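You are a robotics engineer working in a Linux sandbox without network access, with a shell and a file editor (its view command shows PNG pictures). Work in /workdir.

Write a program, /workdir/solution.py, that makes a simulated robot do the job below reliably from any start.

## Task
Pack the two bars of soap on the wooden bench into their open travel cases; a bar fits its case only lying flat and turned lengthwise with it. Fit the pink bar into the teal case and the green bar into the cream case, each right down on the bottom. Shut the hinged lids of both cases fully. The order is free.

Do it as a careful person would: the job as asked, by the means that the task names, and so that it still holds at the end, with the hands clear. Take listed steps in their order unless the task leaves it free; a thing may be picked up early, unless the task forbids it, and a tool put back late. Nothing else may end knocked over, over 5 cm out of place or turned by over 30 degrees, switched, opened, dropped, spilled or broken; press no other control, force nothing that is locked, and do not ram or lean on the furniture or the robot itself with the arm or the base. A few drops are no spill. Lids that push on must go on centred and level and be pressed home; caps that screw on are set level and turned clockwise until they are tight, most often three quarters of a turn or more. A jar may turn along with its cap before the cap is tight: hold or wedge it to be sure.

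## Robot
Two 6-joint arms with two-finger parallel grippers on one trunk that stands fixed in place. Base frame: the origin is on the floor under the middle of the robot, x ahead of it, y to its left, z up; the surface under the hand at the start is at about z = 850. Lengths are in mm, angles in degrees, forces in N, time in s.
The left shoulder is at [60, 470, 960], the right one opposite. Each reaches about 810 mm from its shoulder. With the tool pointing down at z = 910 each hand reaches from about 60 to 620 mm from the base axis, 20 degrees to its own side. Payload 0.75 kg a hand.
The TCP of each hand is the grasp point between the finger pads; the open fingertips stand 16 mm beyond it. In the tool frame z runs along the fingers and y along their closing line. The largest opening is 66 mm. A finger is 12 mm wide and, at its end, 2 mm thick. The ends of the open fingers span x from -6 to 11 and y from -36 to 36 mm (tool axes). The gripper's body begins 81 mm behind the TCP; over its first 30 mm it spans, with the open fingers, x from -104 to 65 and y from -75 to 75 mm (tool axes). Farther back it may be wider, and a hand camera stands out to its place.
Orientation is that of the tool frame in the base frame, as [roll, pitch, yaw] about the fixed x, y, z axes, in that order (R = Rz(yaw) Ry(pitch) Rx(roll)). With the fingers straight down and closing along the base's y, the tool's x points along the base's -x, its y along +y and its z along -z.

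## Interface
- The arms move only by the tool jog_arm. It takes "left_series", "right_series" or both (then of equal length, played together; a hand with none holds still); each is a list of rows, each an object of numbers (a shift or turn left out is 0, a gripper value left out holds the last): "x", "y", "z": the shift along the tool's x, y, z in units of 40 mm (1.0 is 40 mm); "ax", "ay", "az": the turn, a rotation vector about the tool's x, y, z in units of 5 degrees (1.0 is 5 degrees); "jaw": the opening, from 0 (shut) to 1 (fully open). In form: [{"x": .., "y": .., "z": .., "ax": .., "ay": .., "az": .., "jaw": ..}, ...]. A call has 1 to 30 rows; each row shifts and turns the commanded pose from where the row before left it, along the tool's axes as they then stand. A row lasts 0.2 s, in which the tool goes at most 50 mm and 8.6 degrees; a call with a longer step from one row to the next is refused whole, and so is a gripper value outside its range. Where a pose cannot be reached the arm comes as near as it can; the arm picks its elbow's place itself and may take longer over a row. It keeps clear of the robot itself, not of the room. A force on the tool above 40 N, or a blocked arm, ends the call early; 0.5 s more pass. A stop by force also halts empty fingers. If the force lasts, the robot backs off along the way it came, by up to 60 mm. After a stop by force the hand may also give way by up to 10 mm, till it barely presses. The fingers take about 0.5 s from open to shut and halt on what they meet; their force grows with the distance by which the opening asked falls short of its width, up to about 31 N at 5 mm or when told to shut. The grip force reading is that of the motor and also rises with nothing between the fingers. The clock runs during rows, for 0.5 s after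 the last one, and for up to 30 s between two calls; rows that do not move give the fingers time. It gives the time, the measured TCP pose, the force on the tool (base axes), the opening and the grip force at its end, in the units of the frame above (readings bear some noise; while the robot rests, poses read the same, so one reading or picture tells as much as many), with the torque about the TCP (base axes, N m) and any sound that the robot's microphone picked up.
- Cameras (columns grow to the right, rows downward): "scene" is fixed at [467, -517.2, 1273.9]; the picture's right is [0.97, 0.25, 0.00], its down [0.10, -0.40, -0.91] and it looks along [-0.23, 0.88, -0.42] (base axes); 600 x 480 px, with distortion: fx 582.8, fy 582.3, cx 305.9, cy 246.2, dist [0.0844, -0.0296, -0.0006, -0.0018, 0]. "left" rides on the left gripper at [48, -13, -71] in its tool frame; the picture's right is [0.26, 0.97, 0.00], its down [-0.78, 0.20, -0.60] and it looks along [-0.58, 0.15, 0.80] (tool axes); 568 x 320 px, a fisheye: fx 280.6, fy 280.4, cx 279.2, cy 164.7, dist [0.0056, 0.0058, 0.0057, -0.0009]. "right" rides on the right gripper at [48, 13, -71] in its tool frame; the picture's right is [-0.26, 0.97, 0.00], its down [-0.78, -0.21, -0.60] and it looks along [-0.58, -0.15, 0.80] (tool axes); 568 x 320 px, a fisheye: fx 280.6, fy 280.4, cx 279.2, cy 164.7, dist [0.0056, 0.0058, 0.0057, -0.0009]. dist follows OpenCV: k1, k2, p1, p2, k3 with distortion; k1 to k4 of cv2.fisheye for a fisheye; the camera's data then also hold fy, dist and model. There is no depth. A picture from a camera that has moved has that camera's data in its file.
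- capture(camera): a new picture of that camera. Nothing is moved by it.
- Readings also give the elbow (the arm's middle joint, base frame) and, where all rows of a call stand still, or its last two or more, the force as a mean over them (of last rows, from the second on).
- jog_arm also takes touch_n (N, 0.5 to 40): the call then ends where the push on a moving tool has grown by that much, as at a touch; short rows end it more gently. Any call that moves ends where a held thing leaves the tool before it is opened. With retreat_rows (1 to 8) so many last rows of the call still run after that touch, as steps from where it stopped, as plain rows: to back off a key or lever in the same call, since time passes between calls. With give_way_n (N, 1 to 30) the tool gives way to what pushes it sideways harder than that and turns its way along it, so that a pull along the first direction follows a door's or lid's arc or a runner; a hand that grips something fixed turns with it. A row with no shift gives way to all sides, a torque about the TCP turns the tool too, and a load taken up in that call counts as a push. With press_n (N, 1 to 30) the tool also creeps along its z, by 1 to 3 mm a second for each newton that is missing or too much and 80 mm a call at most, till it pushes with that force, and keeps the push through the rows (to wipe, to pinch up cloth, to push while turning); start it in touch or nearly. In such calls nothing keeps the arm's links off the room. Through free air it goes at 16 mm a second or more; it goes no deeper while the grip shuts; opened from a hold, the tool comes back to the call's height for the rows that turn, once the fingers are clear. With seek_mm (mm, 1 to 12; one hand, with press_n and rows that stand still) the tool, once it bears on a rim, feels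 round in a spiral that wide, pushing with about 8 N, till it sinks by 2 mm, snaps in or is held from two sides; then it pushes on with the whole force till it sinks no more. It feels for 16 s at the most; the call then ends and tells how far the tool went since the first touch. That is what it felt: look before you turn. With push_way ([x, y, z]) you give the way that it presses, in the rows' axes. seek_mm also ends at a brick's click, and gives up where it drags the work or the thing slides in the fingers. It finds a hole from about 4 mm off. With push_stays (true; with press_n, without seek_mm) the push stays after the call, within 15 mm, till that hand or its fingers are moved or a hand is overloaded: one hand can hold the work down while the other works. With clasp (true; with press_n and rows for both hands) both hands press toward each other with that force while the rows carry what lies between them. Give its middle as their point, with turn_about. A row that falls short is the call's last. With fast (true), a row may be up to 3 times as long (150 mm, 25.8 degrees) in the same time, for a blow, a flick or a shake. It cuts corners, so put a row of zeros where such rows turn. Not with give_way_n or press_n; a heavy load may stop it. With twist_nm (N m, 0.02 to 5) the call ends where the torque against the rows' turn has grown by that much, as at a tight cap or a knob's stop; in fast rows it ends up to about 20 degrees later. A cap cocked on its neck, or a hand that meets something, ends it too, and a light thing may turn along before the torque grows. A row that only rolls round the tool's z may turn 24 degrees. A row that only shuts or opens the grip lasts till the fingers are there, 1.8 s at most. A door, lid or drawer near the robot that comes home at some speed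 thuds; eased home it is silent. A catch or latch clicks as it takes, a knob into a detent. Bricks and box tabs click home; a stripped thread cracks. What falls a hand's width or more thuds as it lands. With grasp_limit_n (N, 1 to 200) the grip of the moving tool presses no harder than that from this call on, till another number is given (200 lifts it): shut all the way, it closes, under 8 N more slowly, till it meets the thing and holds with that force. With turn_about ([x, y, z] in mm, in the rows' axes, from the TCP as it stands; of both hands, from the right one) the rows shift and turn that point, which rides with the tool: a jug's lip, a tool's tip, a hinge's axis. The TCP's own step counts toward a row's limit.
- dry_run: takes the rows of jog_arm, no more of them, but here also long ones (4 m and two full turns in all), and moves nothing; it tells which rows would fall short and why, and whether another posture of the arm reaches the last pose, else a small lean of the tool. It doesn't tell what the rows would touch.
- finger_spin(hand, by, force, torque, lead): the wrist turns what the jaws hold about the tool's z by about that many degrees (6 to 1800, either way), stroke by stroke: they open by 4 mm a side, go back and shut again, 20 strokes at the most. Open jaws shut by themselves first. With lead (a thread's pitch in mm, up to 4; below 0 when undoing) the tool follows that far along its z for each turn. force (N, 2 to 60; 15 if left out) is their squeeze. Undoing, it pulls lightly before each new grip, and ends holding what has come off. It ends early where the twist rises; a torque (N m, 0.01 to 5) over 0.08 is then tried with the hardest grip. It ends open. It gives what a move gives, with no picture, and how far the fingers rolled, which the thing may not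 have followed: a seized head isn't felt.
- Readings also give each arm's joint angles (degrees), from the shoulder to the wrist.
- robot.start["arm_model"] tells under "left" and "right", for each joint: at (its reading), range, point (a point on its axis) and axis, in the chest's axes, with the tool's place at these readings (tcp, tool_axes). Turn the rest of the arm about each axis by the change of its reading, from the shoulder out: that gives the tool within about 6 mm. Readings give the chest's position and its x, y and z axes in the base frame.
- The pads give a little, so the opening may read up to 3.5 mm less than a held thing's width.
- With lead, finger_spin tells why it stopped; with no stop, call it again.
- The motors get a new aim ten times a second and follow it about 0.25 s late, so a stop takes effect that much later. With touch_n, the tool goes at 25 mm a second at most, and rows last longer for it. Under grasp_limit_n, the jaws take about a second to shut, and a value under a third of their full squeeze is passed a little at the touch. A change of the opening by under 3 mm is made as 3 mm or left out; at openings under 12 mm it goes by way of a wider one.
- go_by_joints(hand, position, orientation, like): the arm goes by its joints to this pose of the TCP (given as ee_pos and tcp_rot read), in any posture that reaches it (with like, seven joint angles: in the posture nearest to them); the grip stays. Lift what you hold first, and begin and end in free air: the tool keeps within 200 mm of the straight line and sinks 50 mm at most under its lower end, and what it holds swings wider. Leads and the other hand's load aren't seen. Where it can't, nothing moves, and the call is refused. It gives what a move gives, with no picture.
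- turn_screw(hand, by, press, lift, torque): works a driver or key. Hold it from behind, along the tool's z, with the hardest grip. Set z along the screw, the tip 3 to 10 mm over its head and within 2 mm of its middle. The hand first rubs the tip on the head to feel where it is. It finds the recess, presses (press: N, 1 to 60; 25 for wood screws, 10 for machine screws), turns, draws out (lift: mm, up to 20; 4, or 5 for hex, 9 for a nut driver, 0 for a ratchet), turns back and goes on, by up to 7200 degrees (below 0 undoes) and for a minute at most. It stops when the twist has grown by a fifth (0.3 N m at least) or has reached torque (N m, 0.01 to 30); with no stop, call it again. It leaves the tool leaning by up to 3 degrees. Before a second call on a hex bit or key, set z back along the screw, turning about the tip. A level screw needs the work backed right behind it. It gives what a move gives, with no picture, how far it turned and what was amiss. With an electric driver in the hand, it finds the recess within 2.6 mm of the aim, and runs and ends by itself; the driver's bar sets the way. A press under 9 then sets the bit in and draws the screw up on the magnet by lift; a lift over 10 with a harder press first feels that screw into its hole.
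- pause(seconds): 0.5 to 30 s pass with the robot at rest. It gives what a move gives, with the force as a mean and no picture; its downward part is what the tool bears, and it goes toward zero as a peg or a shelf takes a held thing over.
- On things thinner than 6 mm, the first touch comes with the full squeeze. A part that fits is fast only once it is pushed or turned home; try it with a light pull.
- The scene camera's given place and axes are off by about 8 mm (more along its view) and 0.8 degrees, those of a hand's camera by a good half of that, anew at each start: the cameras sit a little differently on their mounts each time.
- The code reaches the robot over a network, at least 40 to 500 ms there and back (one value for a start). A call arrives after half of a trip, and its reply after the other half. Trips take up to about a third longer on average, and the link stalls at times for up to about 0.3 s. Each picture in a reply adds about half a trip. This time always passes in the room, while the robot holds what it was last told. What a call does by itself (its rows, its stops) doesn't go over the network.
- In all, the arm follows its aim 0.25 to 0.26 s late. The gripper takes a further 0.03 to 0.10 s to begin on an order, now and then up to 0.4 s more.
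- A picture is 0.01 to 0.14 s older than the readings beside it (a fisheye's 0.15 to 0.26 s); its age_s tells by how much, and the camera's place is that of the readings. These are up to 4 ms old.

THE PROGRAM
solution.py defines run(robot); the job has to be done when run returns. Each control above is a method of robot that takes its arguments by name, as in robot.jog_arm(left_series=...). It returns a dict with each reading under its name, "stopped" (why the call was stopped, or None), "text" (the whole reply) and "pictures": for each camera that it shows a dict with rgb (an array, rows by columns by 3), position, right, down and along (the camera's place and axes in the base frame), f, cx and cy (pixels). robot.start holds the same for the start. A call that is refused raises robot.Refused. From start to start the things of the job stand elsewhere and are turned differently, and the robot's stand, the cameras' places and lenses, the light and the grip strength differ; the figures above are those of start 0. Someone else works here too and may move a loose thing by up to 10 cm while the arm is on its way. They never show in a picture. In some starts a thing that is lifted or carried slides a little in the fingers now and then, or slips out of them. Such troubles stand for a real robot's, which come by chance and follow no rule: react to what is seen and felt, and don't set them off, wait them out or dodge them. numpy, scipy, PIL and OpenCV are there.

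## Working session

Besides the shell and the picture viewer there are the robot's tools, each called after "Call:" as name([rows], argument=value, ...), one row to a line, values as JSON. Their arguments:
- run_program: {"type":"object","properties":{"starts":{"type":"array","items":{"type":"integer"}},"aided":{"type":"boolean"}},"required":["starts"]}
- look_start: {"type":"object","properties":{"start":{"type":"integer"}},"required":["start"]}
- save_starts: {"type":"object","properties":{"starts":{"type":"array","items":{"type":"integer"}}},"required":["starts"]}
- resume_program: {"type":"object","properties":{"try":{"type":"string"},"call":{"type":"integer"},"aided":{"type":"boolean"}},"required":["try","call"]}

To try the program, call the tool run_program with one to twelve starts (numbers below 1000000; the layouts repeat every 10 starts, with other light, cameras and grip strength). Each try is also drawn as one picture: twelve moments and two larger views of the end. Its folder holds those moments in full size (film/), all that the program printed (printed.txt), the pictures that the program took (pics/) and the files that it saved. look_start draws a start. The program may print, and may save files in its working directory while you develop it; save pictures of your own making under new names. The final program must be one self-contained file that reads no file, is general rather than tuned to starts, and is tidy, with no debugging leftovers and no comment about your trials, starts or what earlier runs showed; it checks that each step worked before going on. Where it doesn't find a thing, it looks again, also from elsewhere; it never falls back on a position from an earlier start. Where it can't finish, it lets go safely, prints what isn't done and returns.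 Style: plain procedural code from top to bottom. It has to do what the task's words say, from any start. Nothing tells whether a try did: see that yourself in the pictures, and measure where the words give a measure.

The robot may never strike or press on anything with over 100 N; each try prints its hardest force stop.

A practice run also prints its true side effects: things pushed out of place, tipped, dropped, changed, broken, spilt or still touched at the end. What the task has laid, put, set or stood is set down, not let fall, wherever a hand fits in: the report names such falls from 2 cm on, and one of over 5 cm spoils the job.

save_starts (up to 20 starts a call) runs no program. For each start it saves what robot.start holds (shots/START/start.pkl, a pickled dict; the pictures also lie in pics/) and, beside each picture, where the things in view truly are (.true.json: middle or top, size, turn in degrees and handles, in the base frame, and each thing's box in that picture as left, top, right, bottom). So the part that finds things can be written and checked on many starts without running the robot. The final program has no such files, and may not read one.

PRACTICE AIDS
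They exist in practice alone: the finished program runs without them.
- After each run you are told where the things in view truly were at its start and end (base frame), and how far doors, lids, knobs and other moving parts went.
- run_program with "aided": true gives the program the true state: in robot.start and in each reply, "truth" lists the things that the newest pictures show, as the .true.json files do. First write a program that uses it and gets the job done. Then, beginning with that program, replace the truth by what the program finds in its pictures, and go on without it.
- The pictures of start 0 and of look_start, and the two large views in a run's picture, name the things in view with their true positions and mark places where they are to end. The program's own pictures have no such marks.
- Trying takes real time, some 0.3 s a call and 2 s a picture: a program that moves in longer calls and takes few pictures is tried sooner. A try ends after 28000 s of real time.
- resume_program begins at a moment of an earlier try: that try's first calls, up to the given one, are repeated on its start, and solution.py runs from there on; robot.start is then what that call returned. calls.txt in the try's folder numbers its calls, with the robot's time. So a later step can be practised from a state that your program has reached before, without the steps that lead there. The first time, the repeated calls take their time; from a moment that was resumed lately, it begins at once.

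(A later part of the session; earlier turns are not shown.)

Call:
run_program(starts=[12,13,14,15,16,17,18,19,20,21,22,23], aided=true)

```text
start 12: the program ran to its end; ended at 221 s after 122 calls; force stops 0; side effects: none; picture: runs/013_start12/film.png
truly, at the start (base frame, mm): soap bar middle [294.0, 272.0, 863.0], turned 84.0 degrees; soap case top [331.0, 71.0, 854.0], turned 102.0 degrees; soap case lid middle [278.0, 60.0, 905.0], turned to 125.3 degrees (shut 0.0, open 130.0); soap bar middle [312.0, -135.0, 863.0], turned 110.0 degrees; soap case top [415.0, -100.0, 854.0], turned -3.0 degrees; soap case lid middle [417.0, -46.0, 905.0], turned to 125.3 degrees (shut 0.0, open 130.0); soap case middle [415.0, -100.0, 865.0], turned -3.0 degrees; soap case middle [331.0, 71.0, 865.0], turned 102.0 degrees; vitamin tablet middle [421.0, 110.0, 857.0], turned -90.0 degrees; vitamin tablet middle [421.0, 130.0, 857.0], turned -90.0 degrees; vitamin tablet middle [421.0, 150.0, 857.0], turned -90.0 degrees; tablet dish middle [432.0, 130.0, 857.0], turned -90.0 degrees; vitamin tablet middle [443.0, 110.0, 857.0], turned -90.0 degrees; vitamin tablet middle [443.0, 130.0, 857.0], turned -90.0 degrees; vitamin tablet middle [443.0, 150.0, 857.0], turned -90.0 degrees; yellow sunday lid middle [520.0, 10.0, 872.0], turned to -0.0 degrees (shut 0.0, open 115.0)
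truly, at the end (base frame, mm): soap bar middle [330.0, 71.0, 867.0], turned 101.0 degrees; soap case top [331.0, 71.0, 854.0], turned 102.0 degrees; soap case lid middle [331.0, 71.0, 884.0], turned to -0.0 degrees (shut 0.0, open 130.0); soap bar middle [415.0, -102.0, 867.0], turned -3.0 degrees; soap case top [415.0, -102.0, 854.0], turned -3.0 degrees; soap case lid middle [415.0, -103.0, 884.0], turned to -0.0 degrees (shut 0.0, open 130.0); rinse cup middle [560.0, -460.0, 893.0], turned -90.0 degrees; rechargeable battery middle [531.0, 535.0, 861.0], turned 180.0 degrees; nail brush middle [560.0, -350.0, 867.0], turned 5.0 degrees; rechargeable battery middle [552.0, 535.0, 861.0], turned 180.0 degrees; cell dish middle [562.0, 535.0, 858.0], turned -90.0 degrees; rechargeable battery middle [573.0, 535.0, 861.0], turned 180.0 degrees; rechargeable battery middle [594.0, 535.0, 861.0], turned 180.0 degrees; sponge middle [560.0, -260.0, 866.0]; vitamin tablet middle [421.0, 150.0, 857.0], turned -90.0 degrees; yellow monday lid middle [520.0, 190.0, 872.0], turned to -0.0 degrees (shut 0.0, open 115.0)
truly, parts that move: soap case lid turns from 0 (shut) to 130 (open) degrees: 125.3 at the start, 125.3 to 125.3 on the way, 125.3 at the end; soap case lid turns from 0 (shut) to 130 (open) degrees: 125.3 at the start, 125.3 to 125.3 on the way, 125.3 at the end; yellow sunday lid turns from 0 (shut) to 115 (open) degrees: -0 at the start, -0 to -0 on the way, -0 at the end; yellow saturday lid turns from 0 (shut) to 115 (open) degrees: -0 at the start, -0 to -0 on the way, -0 at the end; yellow friday lid turns from 0 (shut) to 115 (open) degrees: -0 at the start, -0 to -0 on the way, -0 at the end; crusher lever turns from 0 (shut) to 85 (open) degrees: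 85 at the start, 85 to 85 on the way, 85 at the end; yellow monday lid turns from 0 (shut) to 115 (open) degrees: -0 at the start, -0 to -0 on the way, -0 at the end; yellow thursday lid turns from 0 (shut) to 115 (open) degrees: -0 at the start, -0 to -0 on the way, -0 at the end
cpu 14 calls 122 clock 221.3

start 13: the program ran to its end; ended at 217 s after 126 calls; force stops 0; side effects: none; picture: runs/013_start13/film.png
truly, at the start (base frame, mm): soap bar middle [412.0, 328.0, 863.0], turned 24.0 degrees; soap case top [462.0, 124.0, 854.0], turned -50.0 degrees; soap case lid middle [503.0, 159.0, 905.0], turned to 125.3 degrees (shut 0.0, open 130.0); soap bar middle [303.0, -192.0, 863.0], turned -97.0 degrees; soap case top [438.0, -16.0, 854.0], turned 43.0 degrees; soap case lid middle [401.0, 23.0, 905.0], turned to 125.3 degrees (shut 0.0, open 130.0); soap case middle [462.0, 124.0, 865.0], turned -50.0 degrees; soap case middle [438.0, -16.0, 865.0], turned 43.0 degrees; vitamin tablet middle [569.0, 180.0, 857.0], turned -90.0 degrees; vitamin tablet middle [569.0, 160.0, 857.0], turned -90.0 degrees; vitamin tablet middle [569.0, 200.0, 857.0], turned -90.0 degrees; tablet dish middle [580.0, 180.0, 857.0], turned -90.0 degrees; vitamin tablet middle [591.0, 160.0, 857.0], turned -90.0 degrees; vitamin tablet middle [591.0, 200.0, 857.0], turned -90.0 degrees; sponge middle [560.0, -210.0, 866.0]; crusher lever middle [655.0, -50.0, 968.0], turned to 85.0 degrees (shut 0.0, open 85.0)
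truly, at the end (base frame, mm): soap case top [462.0, 124.0, 854.0], turned -50.0 degrees; soap case lid middle [462.0, 124.0, 884.0], turned to -0.0 degrees (shut 0.0, open 130.0); soap bar middle [439.0, -16.0, 867.0], turned -137.0 degrees; soap case top [439.0, -17.0, 854.0], turned 43.0 degrees; soap case lid middle [439.0, -17.0, 884.0], turned to 0.1 degrees (shut 0.0, open 130.0); rinse cup middle [560.0, -410.0, 893.0], turned -90.0 degrees; rechargeable battery middle [531.0, 585.0, 861.0], turned 180.0 degrees; rechargeable battery middle [552.0, 585.0, 861.0], turned 180.0 degrees; nail brush middle [560.0, -300.0, 867.0], turned 5.0 degrees; cell dish middle [562.0, 585.0, 858.0], turned -90.0 degrees; rechargeable battery middle [573.0, 585.0, 861.0], turned 180.0 degrees; rechargeable battery middle [594.0, 585.0, 861.0], turned 180.0 degrees; sponge middle [560.0, -210.0, 866.0]; soap case middle [462.0, 124.0, 865.0], turned -50.0 degrees; vitamin tablet middle [569.0, 200.0, 857.0], turned -90.0 degrees; vitamin tablet middle [569.0, 180.0, 857.0], turned -90.0 degrees
truly, parts that move: soap case lid turns from 0 (shut) to 130 (open) degrees: 125.3 at the start, 125.3 to 125.3 on the way, 125.3 at the end; soap case lid turns from 0 (shut) to 130 (open) degrees: 125.3 at the start, 125.3 to 125.3 on the way, 125.3 at the end; crusher lever turns from 0 (shut) to 85 (open) degrees: 85 at the start, 85 to 85 on the way, 85 at the end; yellow wednesday lid turns from 0 (shut) to 115 (open) degrees: -0 at the start, -0 to -0 on the way, -0 at the end; yellow thursday lid turns from 0 (shut) to 115 (open) degrees: -0 at the start, -0 to -0 on the way, -0 at the end; yellow tuesday lid turns from 0 (shut) to 115 (open) degrees: -0 at the start, -0 to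 -0 on the way, -0 at the end; yellow monday lid turns from 0 (shut) to 115 (open) degrees: -0 at the start, -0 to -0 on the way, -0 at the end; yellow friday lid turns from 0 (shut) to 115 (open) degrees: -0 at the start, -0 to -0 on the way, -0 at the end
cpu 16 calls 126 clock 216.9

start 14: the program ran to its end; ended at 240 s after 120 calls; force stops 0; side effects: none; picture: runs/013_start14/film.png
truly, at the start (base frame, mm): soap bar middle [346.0, 415.0, 863.0], turned 139.0 degrees; soap case top [405.0, 205.0, 854.0], turned 122.0 degrees; soap case lid middle [359.0, 177.0, 905.0], turned to 125.3 degrees (shut 0.0, open 130.0); soap bar middle [316.0, -129.0, 863.0], turned 87.0 degrees; soap case top [391.0, 5.0, 854.0], turned 179.0 degrees; soap case lid middle [390.0, -49.0, 905.0], turned to 125.3 degrees (shut 0.0, open 130.0); soap case middle [391.0, 5.0, 865.0], turned 179.0 degrees; soap case middle [405.0, 205.0, 865.0], turned 122.0 degrees; vitamin tablet middle [534.0, 202.0, 857.0], turned -90.0 degrees; vitamin tablet middle [534.0, 182.0, 857.0], turned -90.0 degrees; vitamin tablet middle [534.0, 162.0, 857.0], turned -90.0 degrees; tablet dish middle [545.0, 182.0, 857.0], turned -90.0 degrees; vitamin tablet middle [556.0, 202.0, 857.0], turned -90.0 degrees; vitamin tablet middle [556.0, 182.0, 857.0], turned -90.0 degrees; vitamin tablet middle [556.0, 162.0, 857.0], turned -90.0 degrees; crusher lever middle [655.0, -100.0, 968.0], turned to 85.0 degrees (shut 0.0, open 85.0)
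truly, at the end (base frame, mm): soap case top [406.0, 206.0, 854.0], turned 122.0 degrees; soap case lid middle [406.0, 206.0, 884.0], turned to -0.0 degrees (shut 0.0, open 130.0); soap bar middle [391.0, 7.0, 867.0], turned -2.0 degrees; soap case top [391.0, 5.0, 854.0], turned 179.0 degrees; soap case lid middle [391.0, 6.0, 884.0], turned to -0.0 degrees (shut 0.0, open 130.0); rinse cup middle [560.0, -460.0, 893.0], turned -90.0 degrees; nail brush middle [560.0, -350.0, 867.0], turned 5.0 degrees; soap case middle [406.0, 206.0, 865.0], turned 122.0 degrees; cell dish middle [562.0, 535.0, 858.0], turned -90.0 degrees; sponge middle [560.0, -260.0, 866.0]; vitamin tablet middle [534.0, 202.0, 857.0], turned -90.0 degrees; vitamin tablet middle [534.0, 182.0, 857.0], turned -90.0 degrees; vitamin tablet middle [556.0, 202.0, 857.0], turned -90.0 degrees; tablet dish middle [545.0, 182.0, 857.0], turned -90.0 degrees
truly, parts that move: soap case lid turns from 0 (shut) to 130 (open) degrees: 125.3 at the start, 125.3 to 125.3 on the way, 125.3 at the end; soap case lid turns from 0 (shut) to 130 (open) degrees: 125.3 at the start, 125.3 to 125.3 on the way, 125.3 at the end; crusher lever turns from 0 (shut) to 85 (open) degrees: 85 at the start, 85 to 85 on the way, 85 at the end; yellow tuesday lid turns from 0 (shut) to 115 (open) degrees: -0 at the start, -0 to -0 on the way, -0 at the end; yellow monday lid turns from 0 (shut) to 115 (open) degrees: -0 at the start, -0 to -0 on the way, -0 at the end; yellow wednesday lid turns from 0 (shut) to 115 (open) degrees: -0 at the start, -0 to -0 on the way, -0 at the end; yellow thursday lid turns from 0 (shut) to 115 (open) degrees: -0 at the start, -0 to -0 on the way, -0 at the end; soap case lid turns from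 0 (shut) to 130 (open) degrees: 80.8 at the start, -0 to 80.8 on the way, -0 at the end
cpu 12 calls 120 clock 240.2

start 15: the program ran to its end; ended at 170 s after 101 calls; force stops 0; side effects: none; picture: runs/013_start15/film.png
truly, at the start (base frame, mm): soap bar middle [390.0, 311.0, 863.0], turned -154.0 degrees; soap case top [535.0, 209.0, 854.0], turned 7.0 degrees; soap case lid middle [528.0, 262.0, 905.0], turned to 125.3 degrees (shut 0.0, open 130.0); soap bar middle [450.0, -44.0, 863.0], turned 158.0 degrees; soap case lid middle [523.0, 49.0, 905.0], turned to 125.3 degrees (shut 0.0, open 130.0); soap case middle [535.0, 209.0, 865.0], turned 7.0 degrees; soap case middle [481.0, 82.0, 865.0], turned -129.0 degrees; vitamin tablet middle [584.0, 319.0, 857.0], turned -90.0 degrees; vitamin tablet middle [584.0, 299.0, 857.0], turned -90.0 degrees; vitamin tablet middle [584.0, 279.0, 857.0], turned -90.0 degrees; tablet dish middle [595.0, 299.0, 857.0], turned -90.0 degrees; vitamin tablet middle [606.0, 319.0, 857.0], turned -90.0 degrees; vitamin tablet middle [606.0, 299.0, 857.0], turned -90.0 degrees; vitamin tablet middle [606.0, 279.0, 857.0], turned -90.0 degrees; rechargeable battery middle [581.0, 535.0, 861.0], turned 180.0 degrees; yellow wednesday lid middle [683.0, 299.0, 872.0], turned to -0.0 degrees (shut 0.0, open 115.0)
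truly, at the end (base frame, mm): soap bar middle [535.0, 209.0, 867.0], turned 7.0 degrees; soap case top [535.0, 209.0, 854.0], turned 8.0 degrees; soap case lid middle [535.0, 209.0, 884.0], turned to -0.0 degrees (shut 0.0, open 130.0); soap bar middle [445.0, 108.0, 867.0], turned 58.0 degrees; soap case top [446.0, 108.0, 854.0], turned -123.0 degrees; soap case lid middle [488.0, 81.0, 908.0], turned to 117.5 degrees (shut 0.0, open 130.0); rinse cup middle [610.0, -460.0, 893.0], turned -90.0 degrees; vitamin tablet middle [584.0, 319.0, 857.0], turned -90.0 degrees; rechargeable battery middle [602.0, 535.0, 861.0], turned 180.0 degrees; vitamin tablet middle [584.0, 299.0, 857.0], turned -90.0 degrees; nail brush middle [610.0, -350.0, 867.0], turned 5.0 degrees; cell dish middle [612.0, 535.0, 858.0], turned -90.0 degrees; vitamin tablet middle [584.0, 279.0, 857.0], turned -90.0 degrees; vitamin tablet middle [606.0, 319.0, 857.0], turned -90.0 degrees; tablet dish middle [595.0, 299.0, 857.0], turned -90.0 degrees; soap case middle [535.0, 209.0, 865.0], turned 8.0 degrees
truly, parts that move: soap case lid turns from 0 (shut) to 130 (open) degrees: 125.3 at the start, -0 to 125.3 on the way, -0 at the end; soap case lid turns from 0 (shut) to 130 (open) degrees: 125.3 at the start, 125.3 to 125.3 on the way, 125.3 at the end; yellow wednesday lid turns from 0 (shut) to 115 (open) degrees: -0 at the start, -0 to -0 on the way, -0 at the end; yellow tuesday lid turns from 0 (shut) to 115 (open) degrees: -0 at the start, -0 to -0 on the way, -0 at the end; yellow friday lid turns from 0 (shut) to 115 (open) degrees: -0 at the start, -0 to -0 on the way, -0 at the end; first aid drawer slides from 0 (shut) to 328 (open) mm: 0 at the start, 0 to 0 on the way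, 0 at the end; yellow sunday lid turns from 0 (shut) to 115 (open) degrees: -0 at the start, -0 to -0 on the way, -0 at the end; yellow saturday lid turns from 0 (shut) to 115 (open) degrees: -0 at the start, -0 to -0 on the way, -0 at the end
Not done: the green bar is not in the cream case.
Not done: the cream case is not shut.
cpu 16 calls 101 clock 170.1

start 16: the program ran to its end; ended at 211 s after 120 calls; force stops 0; side effects: none; picture: runs/013_start16/film.png
truly, at the start (base frame, mm): soap bar middle [345.0, 292.0, 863.0], turned 134.0 degrees; soap case top [460.0, 42.0, 854.0], turned 88.0 degrees; soap case lid middle [406.0, 44.0, 905.0], turned to 125.3 degrees (shut 0.0, open 130.0); soap bar middle [313.0, -197.0, 863.0], turned 56.0 degrees; soap case top [433.0, -107.0, 854.0], turned -83.0 degrees; soap case lid middle [486.0, -101.0, 905.0], turned to 125.3 degrees (shut 0.0, open 130.0); soap case middle [433.0, -107.0, 865.0], turned -83.0 degrees; soap case middle [460.0, 42.0, 865.0], turned 88.0 degrees; vitamin tablet middle [534.0, 99.0, 857.0], turned -90.0 degrees; vitamin tablet middle [534.0, 79.0, 857.0], turned -90.0 degrees; vitamin tablet middle [534.0, 59.0, 857.0], turned -90.0 degrees; tablet dish middle [545.0, 79.0, 857.0], turned -90.0 degrees; vitamin tablet middle [556.0, 99.0, 857.0], turned -90.0 degrees; vitamin tablet middle [556.0, 79.0, 857.0], turned -90.0 degrees; vitamin tablet middle [556.0, 59.0, 857.0], turned -90.0 degrees; sponge middle [560.0, -260.0, 866.0]
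truly, at the end (base frame, mm): soap case top [460.0, 42.0, 854.0], turned 88.0 degrees; soap case lid middle [461.0, 42.0, 884.0], turned to -0.0 degrees (shut 0.0, open 130.0); soap bar middle [435.0, -106.0, 867.0], turned 97.0 degrees; soap case top [435.0, -106.0, 854.0], turned -83.0 degrees; soap case lid middle [434.0, -106.0, 884.0], turned to -0.0 degrees (shut 0.0, open 130.0); rinse cup middle [560.0, -460.0, 893.0], turned -90.0 degrees; rechargeable battery middle [531.0, 535.0, 861.0], turned 180.0 degrees; nail brush middle [560.0, -350.0, 867.0], turned 5.0 degrees; rechargeable battery middle [552.0, 535.0, 861.0], turned 180.0 degrees; cell dish middle [562.0, 535.0, 858.0], turned -90.0 degrees; rechargeable battery middle [573.0, 535.0, 861.0], turned 180.0 degrees; rechargeable battery middle [594.0, 535.0, 861.0], turned 180.0 degrees; sponge middle [560.0, -260.0, 866.0]; measuring jug middle [571.0, 701.0, 913.0], turned -30.0 degrees; soap case middle [435.0, -106.0, 865.0], turned -83.0 degrees
truly, parts that move: soap case lid turns from 0 (shut) to 130 (open) degrees: 125.3 at the start, -0 to 125.9 on the way, -0 at the end; soap case lid turns from 0 (shut) to 130 (open) degrees: 125.3 at the start, 125.3 to 126.7 on the way, 126.7 at the end; crusher lever turns from 0 (shut) to 85 (open) degrees: 85 at the start, 85 to 85 on the way, 85 at the end; travel drawer slides from 0 (shut) to 328 (open) mm: 0 at the start, 0 to 0 on the way, 0 at the end; yellow tuesday lid turns from 0 (shut) to 115 (open) degrees: -0 at the start, -0 to -0 on the way, -0 at the end; yellow wednesday lid turns from 0 (shut) to 115 (open) degrees: -0 at the start, -0 to -0 on the way, -0 at the end; yellow thursday lid turns from 0 (shut) to 115 (open) degrees: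 -0 at the start, -0 to -0 on the way, -0 at the end; yellow friday lid turns from 0 (shut) to 115 (open) degrees: -0 at the start, -0 to -0 on the way, -0 at the end
cpu 13 calls 120 clock 210.5

start 17: the program ran to its end; ended at 204 s after 122 calls; force stops 0; side effects: none; picture: runs/013_start17/film.png
truly, at the start (base frame, mm): soap bar middle [291.0, 217.0, 863.0], turned 166.0 degrees; soap case top [357.0, 74.0, 854.0], turned -149.0 degrees; soap case lid middle [385.0, 28.0, 905.0], turned to 125.3 degrees (shut 0.0, open 130.0); soap bar middle [313.0, -262.0, 863.0], turned 31.0 degrees; soap case top [337.0, -104.0, 854.0], turned 21.0 degrees; soap case lid middle [317.0, -54.0, 905.0], turned to 125.3 degrees (shut 0.0, open 130.0); soap case middle [357.0, 74.0, 865.0], turned -149.0 degrees; soap case middle [337.0, -104.0, 865.0], turned 21.0 degrees; vitamin tablet middle [491.0, 110.0, 857.0], turned -90.0 degrees; vitamin tablet middle [491.0, 130.0, 857.0], turned -90.0 degrees; vitamin tablet middle [491.0, 150.0, 857.0], turned -90.0 degrees; tablet dish middle [502.0, 130.0, 857.0], turned -90.0 degrees; vitamin tablet middle [513.0, 110.0, 857.0], turned -90.0 degrees; vitamin tablet middle [513.0, 130.0, 857.0], turned -90.0 degrees; vitamin tablet middle [513.0, 150.0, 857.0], turned -90.0 degrees; yellow thursday lid middle [590.0, 100.0, 872.0], turned to -0.0 degrees (shut 0.0, open 115.0)
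truly, at the end (base frame, mm): soap bar middle [356.0, 76.0, 867.0], turned -149.0 degrees; soap case top [357.0, 75.0, 854.0], turned -149.0 degrees; soap case lid middle [357.0, 75.0, 884.0], turned to -0.0 degrees (shut 0.0, open 130.0); soap bar middle [337.0, -104.0, 867.0], turned 22.0 degrees; soap case top [337.0, -103.0, 854.0], turned 21.0 degrees; soap case lid middle [337.0, -104.0, 884.0], turned to -0.0 degrees (shut 0.0, open 130.0); rinse cup middle [560.0, -460.0, 893.0], turned -90.0 degrees; nail brush middle [560.0, -350.0, 867.0], turned 5.0 degrees; sponge middle [560.0, -260.0, 866.0]; soap case middle [337.0, -103.0, 865.0], turned 21.0 degrees; vitamin tablet middle [491.0, 150.0, 857.0], turned -90.0 degrees; vitamin tablet middle [513.0, 150.0, 857.0], turned -90.0 degrees; vitamin tablet middle [491.0, 130.0, 857.0], turned -90.0 degrees; soap case middle [357.0, 75.0, 865.0], turned -149.0 degrees
truly, parts that move: soap case lid turns from 0 (shut) to 130 (open) degrees: 125.3 at the start, -0 to 125.3 on the way, -0 at the end; soap case lid turns from 0 (shut) to 130 (open) degrees: 125.3 at the start, 125.3 to 125.3 on the way, 125.3 at the end; yellow thursday lid turns from 0 (shut) to 115 (open) degrees: -0 at the start, -0 to -0 on the way, -0 at the end; yellow saturday lid turns from 0 (shut) to 115 (open) degrees: -0 at the start, -0 to -0 on the way, -0 at the end; first aid drawer slides from 0 (shut) to 328 (open) mm: 0 at the start, 0 to 0 on the way, 0 at the end; yellow monday lid turns from 0 (shut) to 115 (open) degrees: -0 at the start, -0 to -0 on the way, -0 at the end; yellow tuesday lid turns from 0 (shut) to 115 (open) degrees: -0 at the start, -0 to -0 on the way, -0 at the end; yellow wednesday lid turns from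 0 (shut) to 115 (open) degrees: -0 at the start, -0 to -0 on the way, -0 at the end
cpu 12 calls 122 clock 203.7

start 18: the program ran to its end; ended at 235 s after 132 calls; force stops 0; side effects: none; picture: runs/013_start18/film.png
truly, at the start (base frame, mm): soap bar middle [316.0, 199.0, 863.0], turned 12.0 degrees; soap case top [414.0, 97.0, 854.0], turned 68.0 degrees; soap case lid middle [364.0, 117.0, 905.0], turned to 125.3 degrees (shut 0.0, open 130.0); soap bar middle [319.0, -208.0, 863.0], turned 93.0 degrees; soap case top [436.0, -44.0, 854.0], turned 147.0 degrees; soap case lid middle [407.0, -89.0, 905.0], turned to 125.3 degrees (shut 0.0, open 130.0); soap case middle [414.0, 97.0, 865.0], turned 68.0 degrees; soap case middle [436.0, -44.0, 865.0], turned 147.0 degrees; vitamin tablet middle [534.0, 119.0, 857.0], turned -90.0 degrees; vitamin tablet middle [534.0, 99.0, 857.0], turned -90.0 degrees; vitamin tablet middle [556.0, 119.0, 857.0], turned -90.0 degrees; vitamin tablet middle [534.0, 79.0, 857.0], turned -90.0 degrees; tablet dish middle [545.0, 99.0, 857.0], turned -90.0 degrees; vitamin tablet middle [556.0, 99.0, 857.0], turned -90.0 degrees; vitamin tablet middle [556.0, 79.0, 857.0], turned -90.0 degrees; sponge middle [560.0, -260.0, 866.0]
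truly, at the end (base frame, mm): soap bar middle [417.0, 97.0, 867.0], turned 67.0 degrees; soap case top [415.0, 97.0, 854.0], turned 68.0 degrees; soap case lid middle [415.0, 96.0, 884.0], turned to -0.0 degrees (shut 0.0, open 130.0); soap bar middle [435.0, -43.0, 867.0], turned -33.0 degrees; soap case top [437.0, -42.0, 854.0], turned 147.0 degrees; soap case lid middle [437.0, -42.0, 884.0], turned to 0.0 degrees (shut 0.0, open 130.0); rinse cup middle [560.0, -460.0, 893.0], turned -90.0 degrees; nail brush middle [560.0, -350.0, 867.0], turned 5.0 degrees; sponge middle [560.0, -260.0, 866.0]; soap case middle [415.0, 97.0, 865.0], turned 68.0 degrees; travel drawer middle [433.0, -298.0, 695.0], slid to 0.0 (shut 0.0, open 328.0)
truly, parts that move: soap case lid turns from 0 (shut) to 130 (open) degrees: 125.3 at the start, 125.3 to 125.3 on the way, 125.3 at the end; soap case lid turns from 0 (shut) to 130 (open) degrees: 125.3 at the start, 125.3 to 125.3 on the way, 125.3 at the end; crusher lever turns from 0 (shut) to 85 (open) degrees: 85 at the start, 85 to 85 on the way, 85 at the end; yellow sunday lid turns from 0 (shut) to 115 (open) degrees: -0 at the start, -0 to -0 on the way, -0 at the end; travel drawer slides from 0 (shut) to 328 (open) mm: 0 at the start, 0 to 0 on the way, 0 at the end; yellow monday lid turns from 0 (shut) to 115 (open) degrees: -0 at the start, -0 to -0 on the way, -0 at the end; yellow tuesday lid turns from 0 (shut) to 115 (open) degrees: -0 at the start, -0 to -0 on the way, -0 at the end; first aid drawer slides from 0 (shut) to 328 (open) mm: 0 at the start, 0 to 0 on the way, 0 at the end
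cpu 17 calls 132 clock 234.6

start 19: the program ran to its end; ended at 194 s after 118 calls; force stops 0; side effects: none; picture: runs/013_start19/film.png
truly, at the start (base frame, mm): soap bar middle [269.0, 244.0, 863.0], turned -8.0 degrees; soap case top [410.0, 27.0, 854.0], turned 3.0 degrees; soap case lid middle [407.0, 81.0, 905.0], turned to 125.3 degrees (shut 0.0, open 130.0); soap bar middle [254.0, -260.0, 863.0], turned -78.0 degrees; soap case top [351.0, -136.0, 854.0], turned 99.0 degrees; soap case lid middle [298.0, -145.0, 905.0], turned to 125.3 degrees (shut 0.0, open 130.0); soap case middle [410.0, 27.0, 865.0], turned 3.0 degrees; soap case middle [351.0, -136.0, 865.0], turned 99.0 degrees; vitamin tablet middle [417.0, 130.0, 857.0], turned -90.0 degrees; vitamin tablet middle [417.0, 150.0, 857.0], turned -90.0 degrees; vitamin tablet middle [439.0, 110.0, 857.0], turned -90.0 degrees; tablet dish middle [428.0, 130.0, 857.0], turned -90.0 degrees; vitamin tablet middle [439.0, 130.0, 857.0], turned -90.0 degrees; vitamin tablet middle [439.0, 150.0, 857.0], turned -90.0 degrees; yellow friday lid middle [516.0, 70.0, 872.0], turned to -0.0 degrees (shut 0.0, open 115.0); yellow saturday lid middle [516.0, 40.0, 872.0], turned to -0.0 degrees (shut 0.0, open 115.0)
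truly, at the end (base frame, mm): soap bar middle [411.0, 27.0, 867.0], turned 2.0 degrees; soap case top [410.0, 30.0, 854.0], turned 2.0 degrees; soap case lid middle [410.0, 29.0, 884.0], turned to -0.0 degrees (shut 0.0, open 130.0); soap case top [351.0, -136.0, 854.0], turned 100.0 degrees; soap case lid middle [351.0, -136.0, 884.0], turned to -0.0 degrees (shut 0.0, open 130.0); rinse cup middle [560.0, -460.0, 893.0], turned -90.0 degrees; nail brush middle [560.0, -350.0, 867.0], turned 5.0 degrees; soap case middle [351.0, -136.0, 865.0], turned 100.0 degrees; sponge middle [560.0, -260.0, 866.0]; vitamin tablet middle [417.0, 150.0, 857.0], turned -90.0 degrees; vitamin tablet middle [439.0, 150.0, 857.0], turned -90.0 degrees; yellow monday lid middle [516.0, 190.0, 872.0], turned to -0.0 degrees (shut 0.0, open 115.0); vitamin tablet middle [417.0, 130.0, 857.0], turned -90.0 degrees; tablet dish middle [428.0, 130.0, 857.0], turned -90.0 degrees; vitamin tablet middle [439.0, 130.0, 857.0], turned -90.0 degrees; yellow tuesday lid middle [516.0, 160.0, 872.0], turned to -0.0 degrees (shut 0.0, open 115.0)
truly, parts that move: soap case lid turns from 0 (shut) to 130 (open) degrees: 125.3 at the start, 125.3 to 125.3 on the way, 125.3 at the end; soap case lid turns from 0 (shut) to 130 (open) degrees: 125.3 at the start, -0 to 126.8 on the way, -0 at the end; yellow friday lid turns from 0 (shut) to 115 (open) degrees: -0 at the start, -0 to -0 on the way, -0 at the end; yellow saturday lid turns from 0 (shut) to 115 (open) degrees: -0 at the start, -0 to -0 on the way, -0 at the end; yellow sunday lid turns from 0 (shut) to 115 (open) degrees: -0 at the start, -0 to -0 on the way, -0 at the end; yellow monday lid turns from 0 (shut) to 115 (open) degrees: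 -0 at the start, -0 to -0 on the way, -0 at the end; yellow tuesday lid turns from 0 (shut) to 115 (open) degrees: -0 at the start, -0 to -0 on the way, -0 at the end; yellow wednesday lid turns from 0 (shut) to 115 (open) degrees: -0 at the start, -0 to -0 on the way, -0 at the end
cpu 13 calls 118 clock 194.3

start 20: the program ran to its end; ended at 237 s after 126 calls; force stops 0; side effects: none; picture: runs/013_start20/film.png
truly, at the start (base frame, mm): soap bar middle [371.0, 390.0, 863.0], turned -125.0 degrees; soap case top [422.0, 261.0, 854.0], turned -87.0 degrees; soap case lid middle [476.0, 264.0, 905.0], turned to 125.3 degrees (shut 0.0, open 130.0); soap bar middle [338.0, -53.0, 863.0], turned 29.0 degrees; soap case top [401.0, 53.0, 854.0], turned 32.0 degrees; soap case lid middle [372.0, 98.0, 905.0], turned to 125.3 degrees (shut 0.0, open 130.0); soap case middle [401.0, 53.0, 865.0], turned 32.0 degrees; soap case middle [422.0, 261.0, 865.0], turned -87.0 degrees; rechargeable battery middle [531.0, 585.0, 861.0], turned 180.0 degrees; rechargeable battery middle [552.0, 585.0, 861.0], turned 180.0 degrees; vitamin tablet middle [534.0, 262.0, 857.0], turned -90.0 degrees; cell dish middle [562.0, 585.0, 858.0], turned -90.0 degrees; rechargeable battery middle [573.0, 585.0, 861.0], turned 180.0 degrees; crusher lever middle [655.0, -50.0, 968.0], turned to 85.0 degrees (shut 0.0, open 85.0); vitamin tablet middle [556.0, 262.0, 857.0], turned -90.0 degrees; sponge middle [560.0, -210.0, 866.0]
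truly, at the end (base frame, mm): soap case top [422.0, 261.0, 854.0], turned -86.0 degrees; soap case lid middle [422.0, 261.0, 884.0], turned to -0.0 degrees (shut 0.0, open 130.0); soap bar middle [403.0, 51.0, 867.0], turned 32.0 degrees; soap case top [402.0, 52.0, 854.0], turned 32.0 degrees; soap case lid middle [402.0, 52.0, 884.0], turned to -0.0 degrees (shut 0.0, open 130.0); soap case middle [422.0, 261.0, 865.0], turned -86.0 degrees; rinse cup middle [560.0, -410.0, 893.0], turned -90.0 degrees; nail brush middle [560.0, -300.0, 867.0], turned 5.0 degrees; vitamin tablet middle [534.0, 262.0, 857.0], turned -90.0 degrees; vitamin tablet middle [534.0, 242.0, 857.0], turned -90.0 degrees; vitamin tablet middle [556.0, 262.0, 857.0], turned -90.0 degrees; tablet dish middle [545.0, 242.0, 857.0], turned -90.0 degrees; vitamin tablet middle [534.0, 222.0, 857.0], turned -90.0 degrees; vitamin tablet middle [556.0, 242.0, 857.0], turned -90.0 degrees; vitamin tablet middle [556.0, 222.0, 857.0], turned -90.0 degrees; sponge middle [560.0, -210.0, 866.0]
truly, parts that move: soap case lid turns from 0 (shut) to 130 (open) degrees: 125.3 at the start, -0 to 125.3 on the way, -0 at the end; soap case lid turns from 0 (shut) to 130 (open) degrees: 125.3 at the start, 125.3 to 125.3 on the way, 125.3 at the end; crusher lever turns from 0 (shut) to 85 (open) degrees: 85 at the start, 85 to 85 on the way, 85 at the end; yellow monday lid turns from 0 (shut) to 115 (open) degrees: -0 at the start, -0 to -0 on the way, -0 at the end; yellow tuesday lid turns from 0 (shut) to 115 (open) degrees: -0 at the start, -0 to -0 on the way, -0 at the end; yellow wednesday lid turns from 0 (shut) to 115 (open) degrees: -0 at the start, -0 to -0 on the way, -0 at the end; yellow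 thursday lid turns from 0 (shut) to 115 (open) degrees: -0 at the start, -0 to -0 on the way, -0 at the end; first aid drawer slides from 0 (shut) to 328 (open) mm: 0 at the start, 0 to 0 on the way, 0 at the end
cpu 14 calls 126 clock 236.5

start 21: the program ran to its end; ended at 241 s after 136 calls; force stops 0; side effects: none; picture: runs/013_start21/film.png
truly, at the start (base frame, mm): soap bar middle [308.0, 454.0, 863.0], turned -143.0 degrees; soap case top [449.0, 254.0, 854.0], turned 109.0 degrees; soap case lid middle [398.0, 237.0, 905.0], turned to 125.3 degrees (shut 0.0, open 130.0); soap bar middle [274.0, -66.0, 863.0], turned -11.0 degrees; soap case top [494.0, 17.0, 854.0], turned 18.0 degrees; soap case lid middle [477.0, 68.0, 905.0], turned to 125.3 degrees (shut 0.0, open 130.0); soap case middle [494.0, 17.0, 865.0], turned 18.0 degrees; soap case middle [449.0, 254.0, 865.0], turned 109.0 degrees; vitamin tablet middle [534.0, 253.0, 857.0], turned -90.0 degrees; vitamin tablet middle [534.0, 233.0, 857.0], turned -90.0 degrees; vitamin tablet middle [534.0, 213.0, 857.0], turned -90.0 degrees; vitamin tablet middle [556.0, 253.0, 857.0], turned -90.0 degrees; tablet dish middle [545.0, 233.0, 857.0], turned -90.0 degrees; vitamin tablet middle [556.0, 233.0, 857.0], turned -90.0 degrees; vitamin tablet middle [556.0, 213.0, 857.0], turned -90.0 degrees; crusher lever middle [655.0, -50.0, 968.0], turned to 85.0 degrees (shut 0.0, open 85.0)
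truly, at the end (base frame, mm): soap case lid middle [450.0, 254.0, 884.0], turned to -0.0 degrees (shut 0.0, open 130.0); soap bar middle [493.0, 18.0, 867.0], turned 18.0 degrees; soap case top [494.0, 17.0, 854.0], turned 17.0 degrees; soap case lid middle [494.0, 16.0, 884.0], turned to -0.0 degrees (shut 0.0, open 130.0); soap case middle [450.0, 254.0, 865.0], turned 109.0 degrees; rinse cup middle [560.0, -410.0, 893.0], turned -90.0 degrees; rechargeable battery middle [531.0, 585.0, 861.0], turned 180.0 degrees; rechargeable battery middle [552.0, 585.0, 861.0], turned 180.0 degrees; cell dish middle [562.0, 585.0, 858.0], turned -90.0 degrees; nail brush middle [560.0, -300.0, 867.0], turned 5.0 degrees; vitamin tablet middle [534.0, 253.0, 857.0], turned -90.0 degrees; rechargeable battery middle [573.0, 585.0, 861.0], turned 180.0 degrees; vitamin tablet middle [534.0, 233.0, 857.0], turned -90.0 degrees; vitamin tablet middle [556.0, 253.0, 857.0], turned -90.0 degrees; tablet dish middle [545.0, 233.0, 857.0], turned -90.0 degrees; vitamin tablet middle [534.0, 213.0, 857.0], turned -90.0 degrees
truly, parts that move: soap case lid turns from 0 (shut) to 130 (open) degrees: 125.3 at the start, 125.3 to 125.3 on the way, 125.3 at the end; soap case lid turns from 0 (shut) to 130 (open) degrees: 125.3 at the start, -0 to 125.3 on the way, -0 at the end; crusher lever turns from 0 (shut) to 85 (open) degrees: 85 at the start, 85 to 85 on the way, 85 at the end; yellow monday lid turns from 0 (shut) to 115 (open) degrees: -0 at the start, -0 to -0 on the way, -0 at the end; yellow tuesday lid turns from 0 (shut) to 115 (open) degrees: -0 at the start, -0 to -0 on the way, -0 at the end; yellow wednesday lid turns from 0 (shut) to 115 (open) degrees: -0 at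 the start, -0 to -0 on the way, -0 at the end; yellow thursday lid turns from 0 (shut) to 115 (open) degrees: -0 at the start, -0 to -0 on the way, -0 at the end; soap case lid turns from 0 (shut) to 130 (open) degrees: 125.8 at the start, 125.8 to 125.8 on the way, 125.8 at the end
cpu 14 calls 136 clock 240.8

start 22: the program ran to its end; ended at 246 s after 123 calls; force stops 0; side effects: none; picture: runs/013_start22/film.png
truly, at the start (base frame, mm): soap bar middle [294.0, 272.0, 863.0], turned 84.0 degrees; soap case top [331.0, 71.0, 854.0], turned 102.0 degrees; soap case lid middle [278.0, 60.0, 905.0], turned to 125.3 degrees (shut 0.0, open 130.0); soap bar middle [312.0, -135.0, 863.0], turned 110.0 degrees; soap case top [415.0, -100.0, 854.0], turned -3.0 degrees; soap case lid middle [417.0, -46.0, 905.0], turned to 125.3 degrees (shut 0.0, open 130.0); soap case middle [331.0, 71.0, 865.0], turned 102.0 degrees; soap case middle [415.0, -100.0, 865.0], turned -3.0 degrees; vitamin tablet middle [421.0, 130.0, 857.0], turned -90.0 degrees; vitamin tablet middle [421.0, 110.0, 857.0], turned -90.0 degrees; vitamin tablet middle [421.0, 150.0, 857.0], turned -90.0 degrees; tablet dish middle [432.0, 130.0, 857.0], turned -90.0 degrees; vitamin tablet middle [443.0, 130.0, 857.0], turned -90.0 degrees; vitamin tablet middle [443.0, 110.0, 857.0], turned -90.0 degrees; vitamin tablet middle [443.0, 150.0, 857.0], turned -90.0 degrees; yellow wednesday lid middle [520.0, 130.0, 872.0], turned to -0.0 degrees (shut 0.0, open 115.0)
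truly, at the end (base frame, mm): soap bar middle [332.0, 72.0, 867.0], turned 101.0 degrees; soap case top [332.0, 71.0, 854.0], turned 102.0 degrees; soap case lid middle [333.0, 71.0, 884.0], turned to -0.0 degrees (shut 0.0, open 130.0); soap bar middle [414.0, -100.0, 867.0], turned -2.0 degrees; soap case top [415.0, -103.0, 854.0], turned -3.0 degrees; soap case lid middle [415.0, -104.0, 884.0], turned to -0.0 degrees (shut 0.0, open 130.0); rinse cup middle [560.0, -460.0, 893.0], turned -90.0 degrees; rechargeable battery middle [531.0, 535.0, 861.0], turned 180.0 degrees; nail brush middle [560.0, -350.0, 867.0], turned 5.0 degrees; rechargeable battery middle [552.0, 535.0, 861.0], turned 180.0 degrees; cell dish middle [562.0, 535.0, 858.0], turned -90.0 degrees; rechargeable battery middle [573.0, 535.0, 861.0], turned 180.0 degrees; rechargeable battery middle [594.0, 535.0, 861.0], turned 180.0 degrees; sponge middle [560.0, -260.0, 866.0]; vitamin tablet middle [421.0, 150.0, 857.0], turned -90.0 degrees; yellow monday lid middle [520.0, 190.0, 872.0], turned to -0.0 degrees (shut 0.0, open 115.0)
truly, parts that move: soap case lid turns from 0 (shut) to 130 (open) degrees: 125.3 at the start, 125.3 to 125.3 on the way, 125.3 at the end; soap case lid turns from 0 (shut) to 130 (open) degrees: 125.3 at the start, 125.3 to 125.3 on the way, 125.3 at the end; yellow wednesday lid turns from 0 (shut) to 115 (open) degrees: -0 at the start, -0 to -0 on the way, -0 at the end; yellow sunday lid turns from 0 (shut) to 115 (open) degrees: -0 at the start, -0 to -0 on the way, -0 at the end; yellow saturday lid turns from 0 (shut) to 115 (open) degrees: -0 at the start, -0 to -0 on the way, -0 at the end; yellow friday lid turns from 0 (shut) to 115 (open)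 degrees: -0 at the start, -0 to -0 on the way, -0 at the end; crusher lever turns from 0 (shut) to 85 (open) degrees: 85 at the start, 85 to 85 on the way, 85 at the end; yellow monday lid turns from 0 (shut) to 115 (open) degrees: -0 at the start, -0 to -0 on the way, -0 at the end
cpu 13 calls 123 clock 245.5

start 23: the program ran to its end; ended at 255 s after 136 calls; force stops 0; side effects: none; picture: runs/013_start23/film.png
truly, at the start (base frame, mm): soap bar middle [412.0, 328.0, 863.0], turned 24.0 degrees; soap case top [462.0, 124.0, 854.0], turned -50.0 degrees; soap case lid middle [503.0, 159.0, 905.0], turned to 125.3 degrees (shut 0.0, open 130.0); soap bar middle [303.0, -192.0, 863.0], turned -97.0 degrees; soap case top [438.0, -16.0, 854.0], turned 43.0 degrees; soap case lid middle [401.0, 23.0, 905.0], turned to 125.3 degrees (shut 0.0, open 130.0); soap case middle [438.0, -16.0, 865.0], turned 43.0 degrees; sponge middle [560.0, -210.0, 866.0]; soap case middle [462.0, 124.0, 865.0], turned -50.0 degrees; crusher lever middle [655.0, -50.0, 968.0], turned to 85.0 degrees (shut 0.0, open 85.0); nail brush middle [560.0, -300.0, 867.0], turned 5.0 degrees; vitamin tablet middle [569.0, 200.0, 857.0], turned -90.0 degrees; vitamin tablet middle [569.0, 180.0, 857.0], turned -90.0 degrees; vitamin tablet middle [569.0, 160.0, 857.0], turned -90.0 degrees; tablet dish middle [580.0, 180.0, 857.0], turned -90.0 degrees; vitamin tablet middle [591.0, 200.0, 857.0], turned -90.0 degrees
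truly, at the end (base frame, mm): soap case top [458.0, 123.0, 854.0], turned -48.0 degrees; soap case lid middle [458.0, 123.0, 884.0], turned to -0.0 degrees (shut 0.0, open 130.0); soap bar middle [435.0, -12.0, 867.0], turned -136.0 degrees; soap case top [437.0, -14.0, 854.0], turned 44.0 degrees; soap case lid middle [438.0, -15.0, 884.0], turned to -0.0 degrees (shut 0.0, open 130.0); rinse cup middle [560.0, -410.0, 893.0], turned -90.0 degrees; rechargeable battery middle [531.0, 585.0, 861.0], turned 180.0 degrees; rechargeable battery middle [552.0, 585.0, 861.0], turned 180.0 degrees; nail brush middle [560.0, -300.0, 867.0], turned 5.0 degrees; cell dish middle [562.0, 585.0, 858.0], turned -90.0 degrees; rechargeable battery middle [573.0, 585.0, 861.0], turned 180.0 degrees; rechargeable battery middle [594.0, 585.0, 861.0], turned 180.0 degrees; sponge middle [560.0, -210.0, 866.0]; soap case middle [458.0, 123.0, 865.0], turned -48.0 degrees; vitamin tablet middle [569.0, 200.0, 857.0], turned -90.0 degrees; vitamin tablet middle [569.0, 180.0, 857.0], turned -90.0 degrees
truly, parts that move: soap case lid turns from 0 (shut) to 130 (open) degrees: 125.3 at the start, 125.3 to 125.3 on the way, 125.3 at the end; soap case lid turns from 0 (shut) to 130 (open) degrees: 125.3 at the start, 125.3 to 125.3 on the way, 125.3 at the end; crusher lever turns from 0 (shut) to 85 (open) degrees: 85 at the start, 85 to 85 on the way, 85 at the end; yellow wednesday lid turns from 0 (shut) to 115 (open) degrees: -0 at the start, -0 to -0 on the way, -0 at the end; yellow monday lid turns from 0 (shut) to 115 (open) degrees: -0 at the start, -0 to -0 on the way, -0 at the end; yellow tuesday lid turns from 0 (shut) to 115 (open) degrees: -0 at the start, -0 to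 -0 on the way, -0 at the end; yellow saturday lid turns from 0 (shut) to 115 (open) degrees: -0 at the start, -0 to -0 on the way, -0 at the end; yellow friday lid turns from 0 (shut) to 115 (open) degrees: -0 at the start, -0 to -0 on the way, -0 at the end
cpu 17 calls 136 clock 255.3
```

```bash
cd /workdir; sed -n '/transfer green/,$p' runs/013_start15/trace.txt | cut -c1-260
```

```text
transfer green bar
 travel [528.8 143.6 947.7]y52 -> False miss [-25.6 104.1  24.1] F [0] #64
 travel [456.5  95.9 972.7]y138 -> True miss [-1.2  0.6  2.1] F [-20.6  21.4  -9. ] #65
 obs19 #66 teal  1.00/0.84/1.9 | green 0.17/1.00/0.5! | cream 1.00/0.94/2.7  lid-1.0 lid125.1 TRUE lid-0.0 lid125.3 [481.0, 82.0, 865.0] y-129 [535.0, 209.0, 865.0] y8
 pick left green bar [-3.   0.  27.8]y180
  travel [376.  -21.7 935.7]y158 -> True miss [ 1.   0.5 -1.9] F [  8.2 -14.9  -0.9] #67
  obs20 #68 teal  0.84/0.89/1.3 | green 1.00/1.00/2.5 | cream 0.39/0.93/1.8  lid-1.0 lid125.1 TRUE lid-0.0 lid125.3 [481.0, 82.0, 865.0] y-129 [535.0, 209.0, 865.0] y8
  travel [446.7 -39.2 922.8]y158 -> True miss [-0.2  0.1 -1.4] F [-16.9  26.9  -5.3] #69
  obs21 #70 teal  0.23/1.00/0.9! | green 0.63/1.00/1.3 | cream 0.59/0.85/1.9  lid125.1 TRUE lid-0.0 lid125.3 [481.0, 82.0, 865.0] y-129 [535.0, 209.0, 865.0] y8
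  step [446.5 -39.2 905.8]y158 -> True miss [-0.   0.3 -0.7] F [ 3.4 -5.1  6.2] #71
  obs22 #72 teal  0.16/1.00/0.8! | green 0.69/1.00/0.9 | cream 0.48/0.81/2.0  lid125.1 TRUE lid-0.0 lid125.3 [481.0, 82.0, 865.0] y-129 [535.0, 209.0, 865.0] y8
  step [446.3 -39.3 889.8]y158 -> True miss [-0.5 -0.2 -1.7] F [ 4.5 -6.5  5.6] #73
  obs23 #74 green 0.83/0.99/2.2 | cream 0.37/0.75/2.0  lid125.2 TRUE lid-0.0 lid125.3 [481.0, 82.0, 865.0] y-129 [535.0, 209.0, 865.0] y8
  step [446.1 -39.  877.8]y158 -> True miss [ 0.1 -0.5 -0.1] F [ 3.8 -5.8  5.1] #75
  set_gap left 0 -> None gap 49.2
  step [446.3 -39.5 922.7]y158 -> True miss [1.2 0.  1.7] F [-3.1  4.9 -9.4] #77
  obs24 #78 green 0.85/0.89/0.8 | teal  0.23/1.00/0.7 | cream 0.60/0.89/1.9 held [-2.   0.2 -3.9] [ 0.2 24.8 -0.2] gap 49.2 lid-1.1 lid125.2 
 = pick green bar
 step [447.2 -39.7 918.5]y158 -> True miss [ 1.6  3.7 -4.9] F [ 12.4 -19.2  -2.3] #79
 place left green bar [75,35,0]
  travel [420.5 134.9 918.4]y52 -> True miss [0.5 0.2 1.3] F [-11.7   8.2  -0.4] #81
  obs25 #82 green 0.85/0.90/0.7 | cream 0.50/0.85/2.3 held [-2.1  0.3 -3.7] [ 0.7 24.5 -0.2] gap 49.2 lid125.2 
  travel [452.2 110.6 918.6]y52 -> True miss [ 1.1  1.4 -1.1] F [-19.6  13.5  -2.7] #83
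  obs26 #84 green 0.85/0.89/0.7 | cream 0.40/0.89/2.2 held [-2.2  0.1 -3.5] [ 0.2 24.6 -0.2] gap 49.2 lid125.3 
  travel [480.1  89.1 918.7]y52 -> True miss [0.2 0.8 0.2] F [-25.7  18.3  -5.5] #85
  obs27 #86 green 0.85/0.74/0.5 | cream 0.28/0.83/1.6 held [-2.   0.2 -4. ] [ 0.4 25.2 -0.4] gap 49.2 lid125.3 REL est [-1.3 -0.1 58.8] true [-0.8 -0.6 58. ] dyaw 1
  step [479.8  88.9 911.3]y52 -> True miss [ 0.4  0.4 -0.7] F [-10.1   5.9   0.7] #87
  obs28 #88 green 0.85/0.59/0.3 | cream 0.26/0.84/2.4 held [-1.9  0.2 -4. ] [ 0.3 25.1 -0.4] gap 49.2 lid125.4 REL est [-0.6  0.  50.5] true [-0.8 -0.6 50. ] dyaw 1
  step [479.8  88.9 900.4]y52 -> True miss [ 0.5  0.  -2. ] F [ 7.9 -5.8  4.1] #89
  obs29 #90 green 0.84/0.40/0.4! | cream 0.30/0.92/3.3 held [-1.9  0.2 -3.9] [ 0.3 25.1 -0.3] gap 49.2 lid125.4 REL est [-0.3  0.2 37.7] true [ 0.  0. 37.] dyaw 1
  obs30 #91 green 0.84/0.41/0.3! | cream 0.30/0.87/2.7 held [-1.9  0.2 -3.9] [ 0.3 25.1 -0.3] gap 49.2 lid125.5 REL est [-0.3  0.1 37.6] true [ 0.  0. 37.] dyaw 1
  release left
   set_gap left 55.0 -> None gap 54.5
   set_gap left 51.0 -> None gap 49.6
  = release True
 = place None
 step [480.2  88.8 921.6]y53 -> True miss [2.4 0.9 1.7] F [-7.3  5.1 -8. ] #94
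 set_gap left 66.0 -> None gap 55.1
 step [475.8  96.3 971.6]y52 -> True miss [-0.5 -0.2 -6.7] F [ -1.    0.  -10.1] #96
 travel [527.9 142.6 947.7]y52 -> False miss [-52.4 -46.5  17.2] F [ -1.    0.  -10.1] #96
 travel [455.7  94.9 972.7]y138 -> True miss [-0.4 -1.   2.1] F [ 18.4 -16.8   2.7] #97
 obs31 #98 teal  1.00/0.82/1.7 | cream 1.00/0.12/2.4! | no cream | no green  lid-1.0 TRUE lid-0.0 lid117.5 [446.0, 108.0, 865.0] y-123 [535.0, 209.0, 865.0] y8
= transfer None
locate [cream case,green bar]
 travel [ 411.   121.5 1018.5]y137 -> True miss [-0.5  1.6  0.4] F [ 13.5 -12.7   3.2] #99
 obs32 #100 teal  0.77/0.96/1.2 | FOUND green [443.5 110.6 850. ]y59 | FOUND cream [442.4 111.9 850. ]y-122  lid-1.0 lid116.5 TRUE lid-0.0 lid117.5 [446.0, 108.0, 865.0] y-123 [535.0, 209.0, 865.0] y8
= locate True
transfer green bar
= transfer None
locate [cream case,green bar]
= locate True
transfer green bar
= transfer None
locate [cream case,green bar]
= locate True
transfer green bar
= transfer None
locate [cream case,green bar]
= locate True
transfer green bar
= transfer None
locate [cream case,green bar]
= locate True
transfer green bar
= transfer None
locate [cream case,green bar]
= locate True
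transfer green bar
= transfer None
locate [cream case,green bar]
= locate True
transfer green bar
= transfer None
locate [cream case,green bar]
= locate True
transfer green bar
= transfer None
locate [cream case,green bar]
= locate True
transfer green bar
= transfer None
travel [ 293.5  449.7 1096.7]y175 -> True miss [ 0.2 -0.5  1.3] F [10.6 -2.4  4.7] #101
Not done: the green bar is not in the cream case.
Not done: the cream case is not shut.
END teal case [530.9 213.9 850. ]y9 -1.0
END green bar [443.5 110.8 850. ]y59 0.0
END cream case [442.4 111.9 850. ]y-122 116.5
END left [-0.7  0.1  0.1  0.6  1.8  0.7  0.2  1.   0.8  5.6  0.3  2.1  0.1 -0.  -0.4]
END right [ 0.2 -0.2 -0.1  0.7  0.1  0.2 -0.1 -1.  -0.1  1.2 -2.4 -3.1  0.2  0.   0.1]
cpu 16 calls 101 clock 170.1
```

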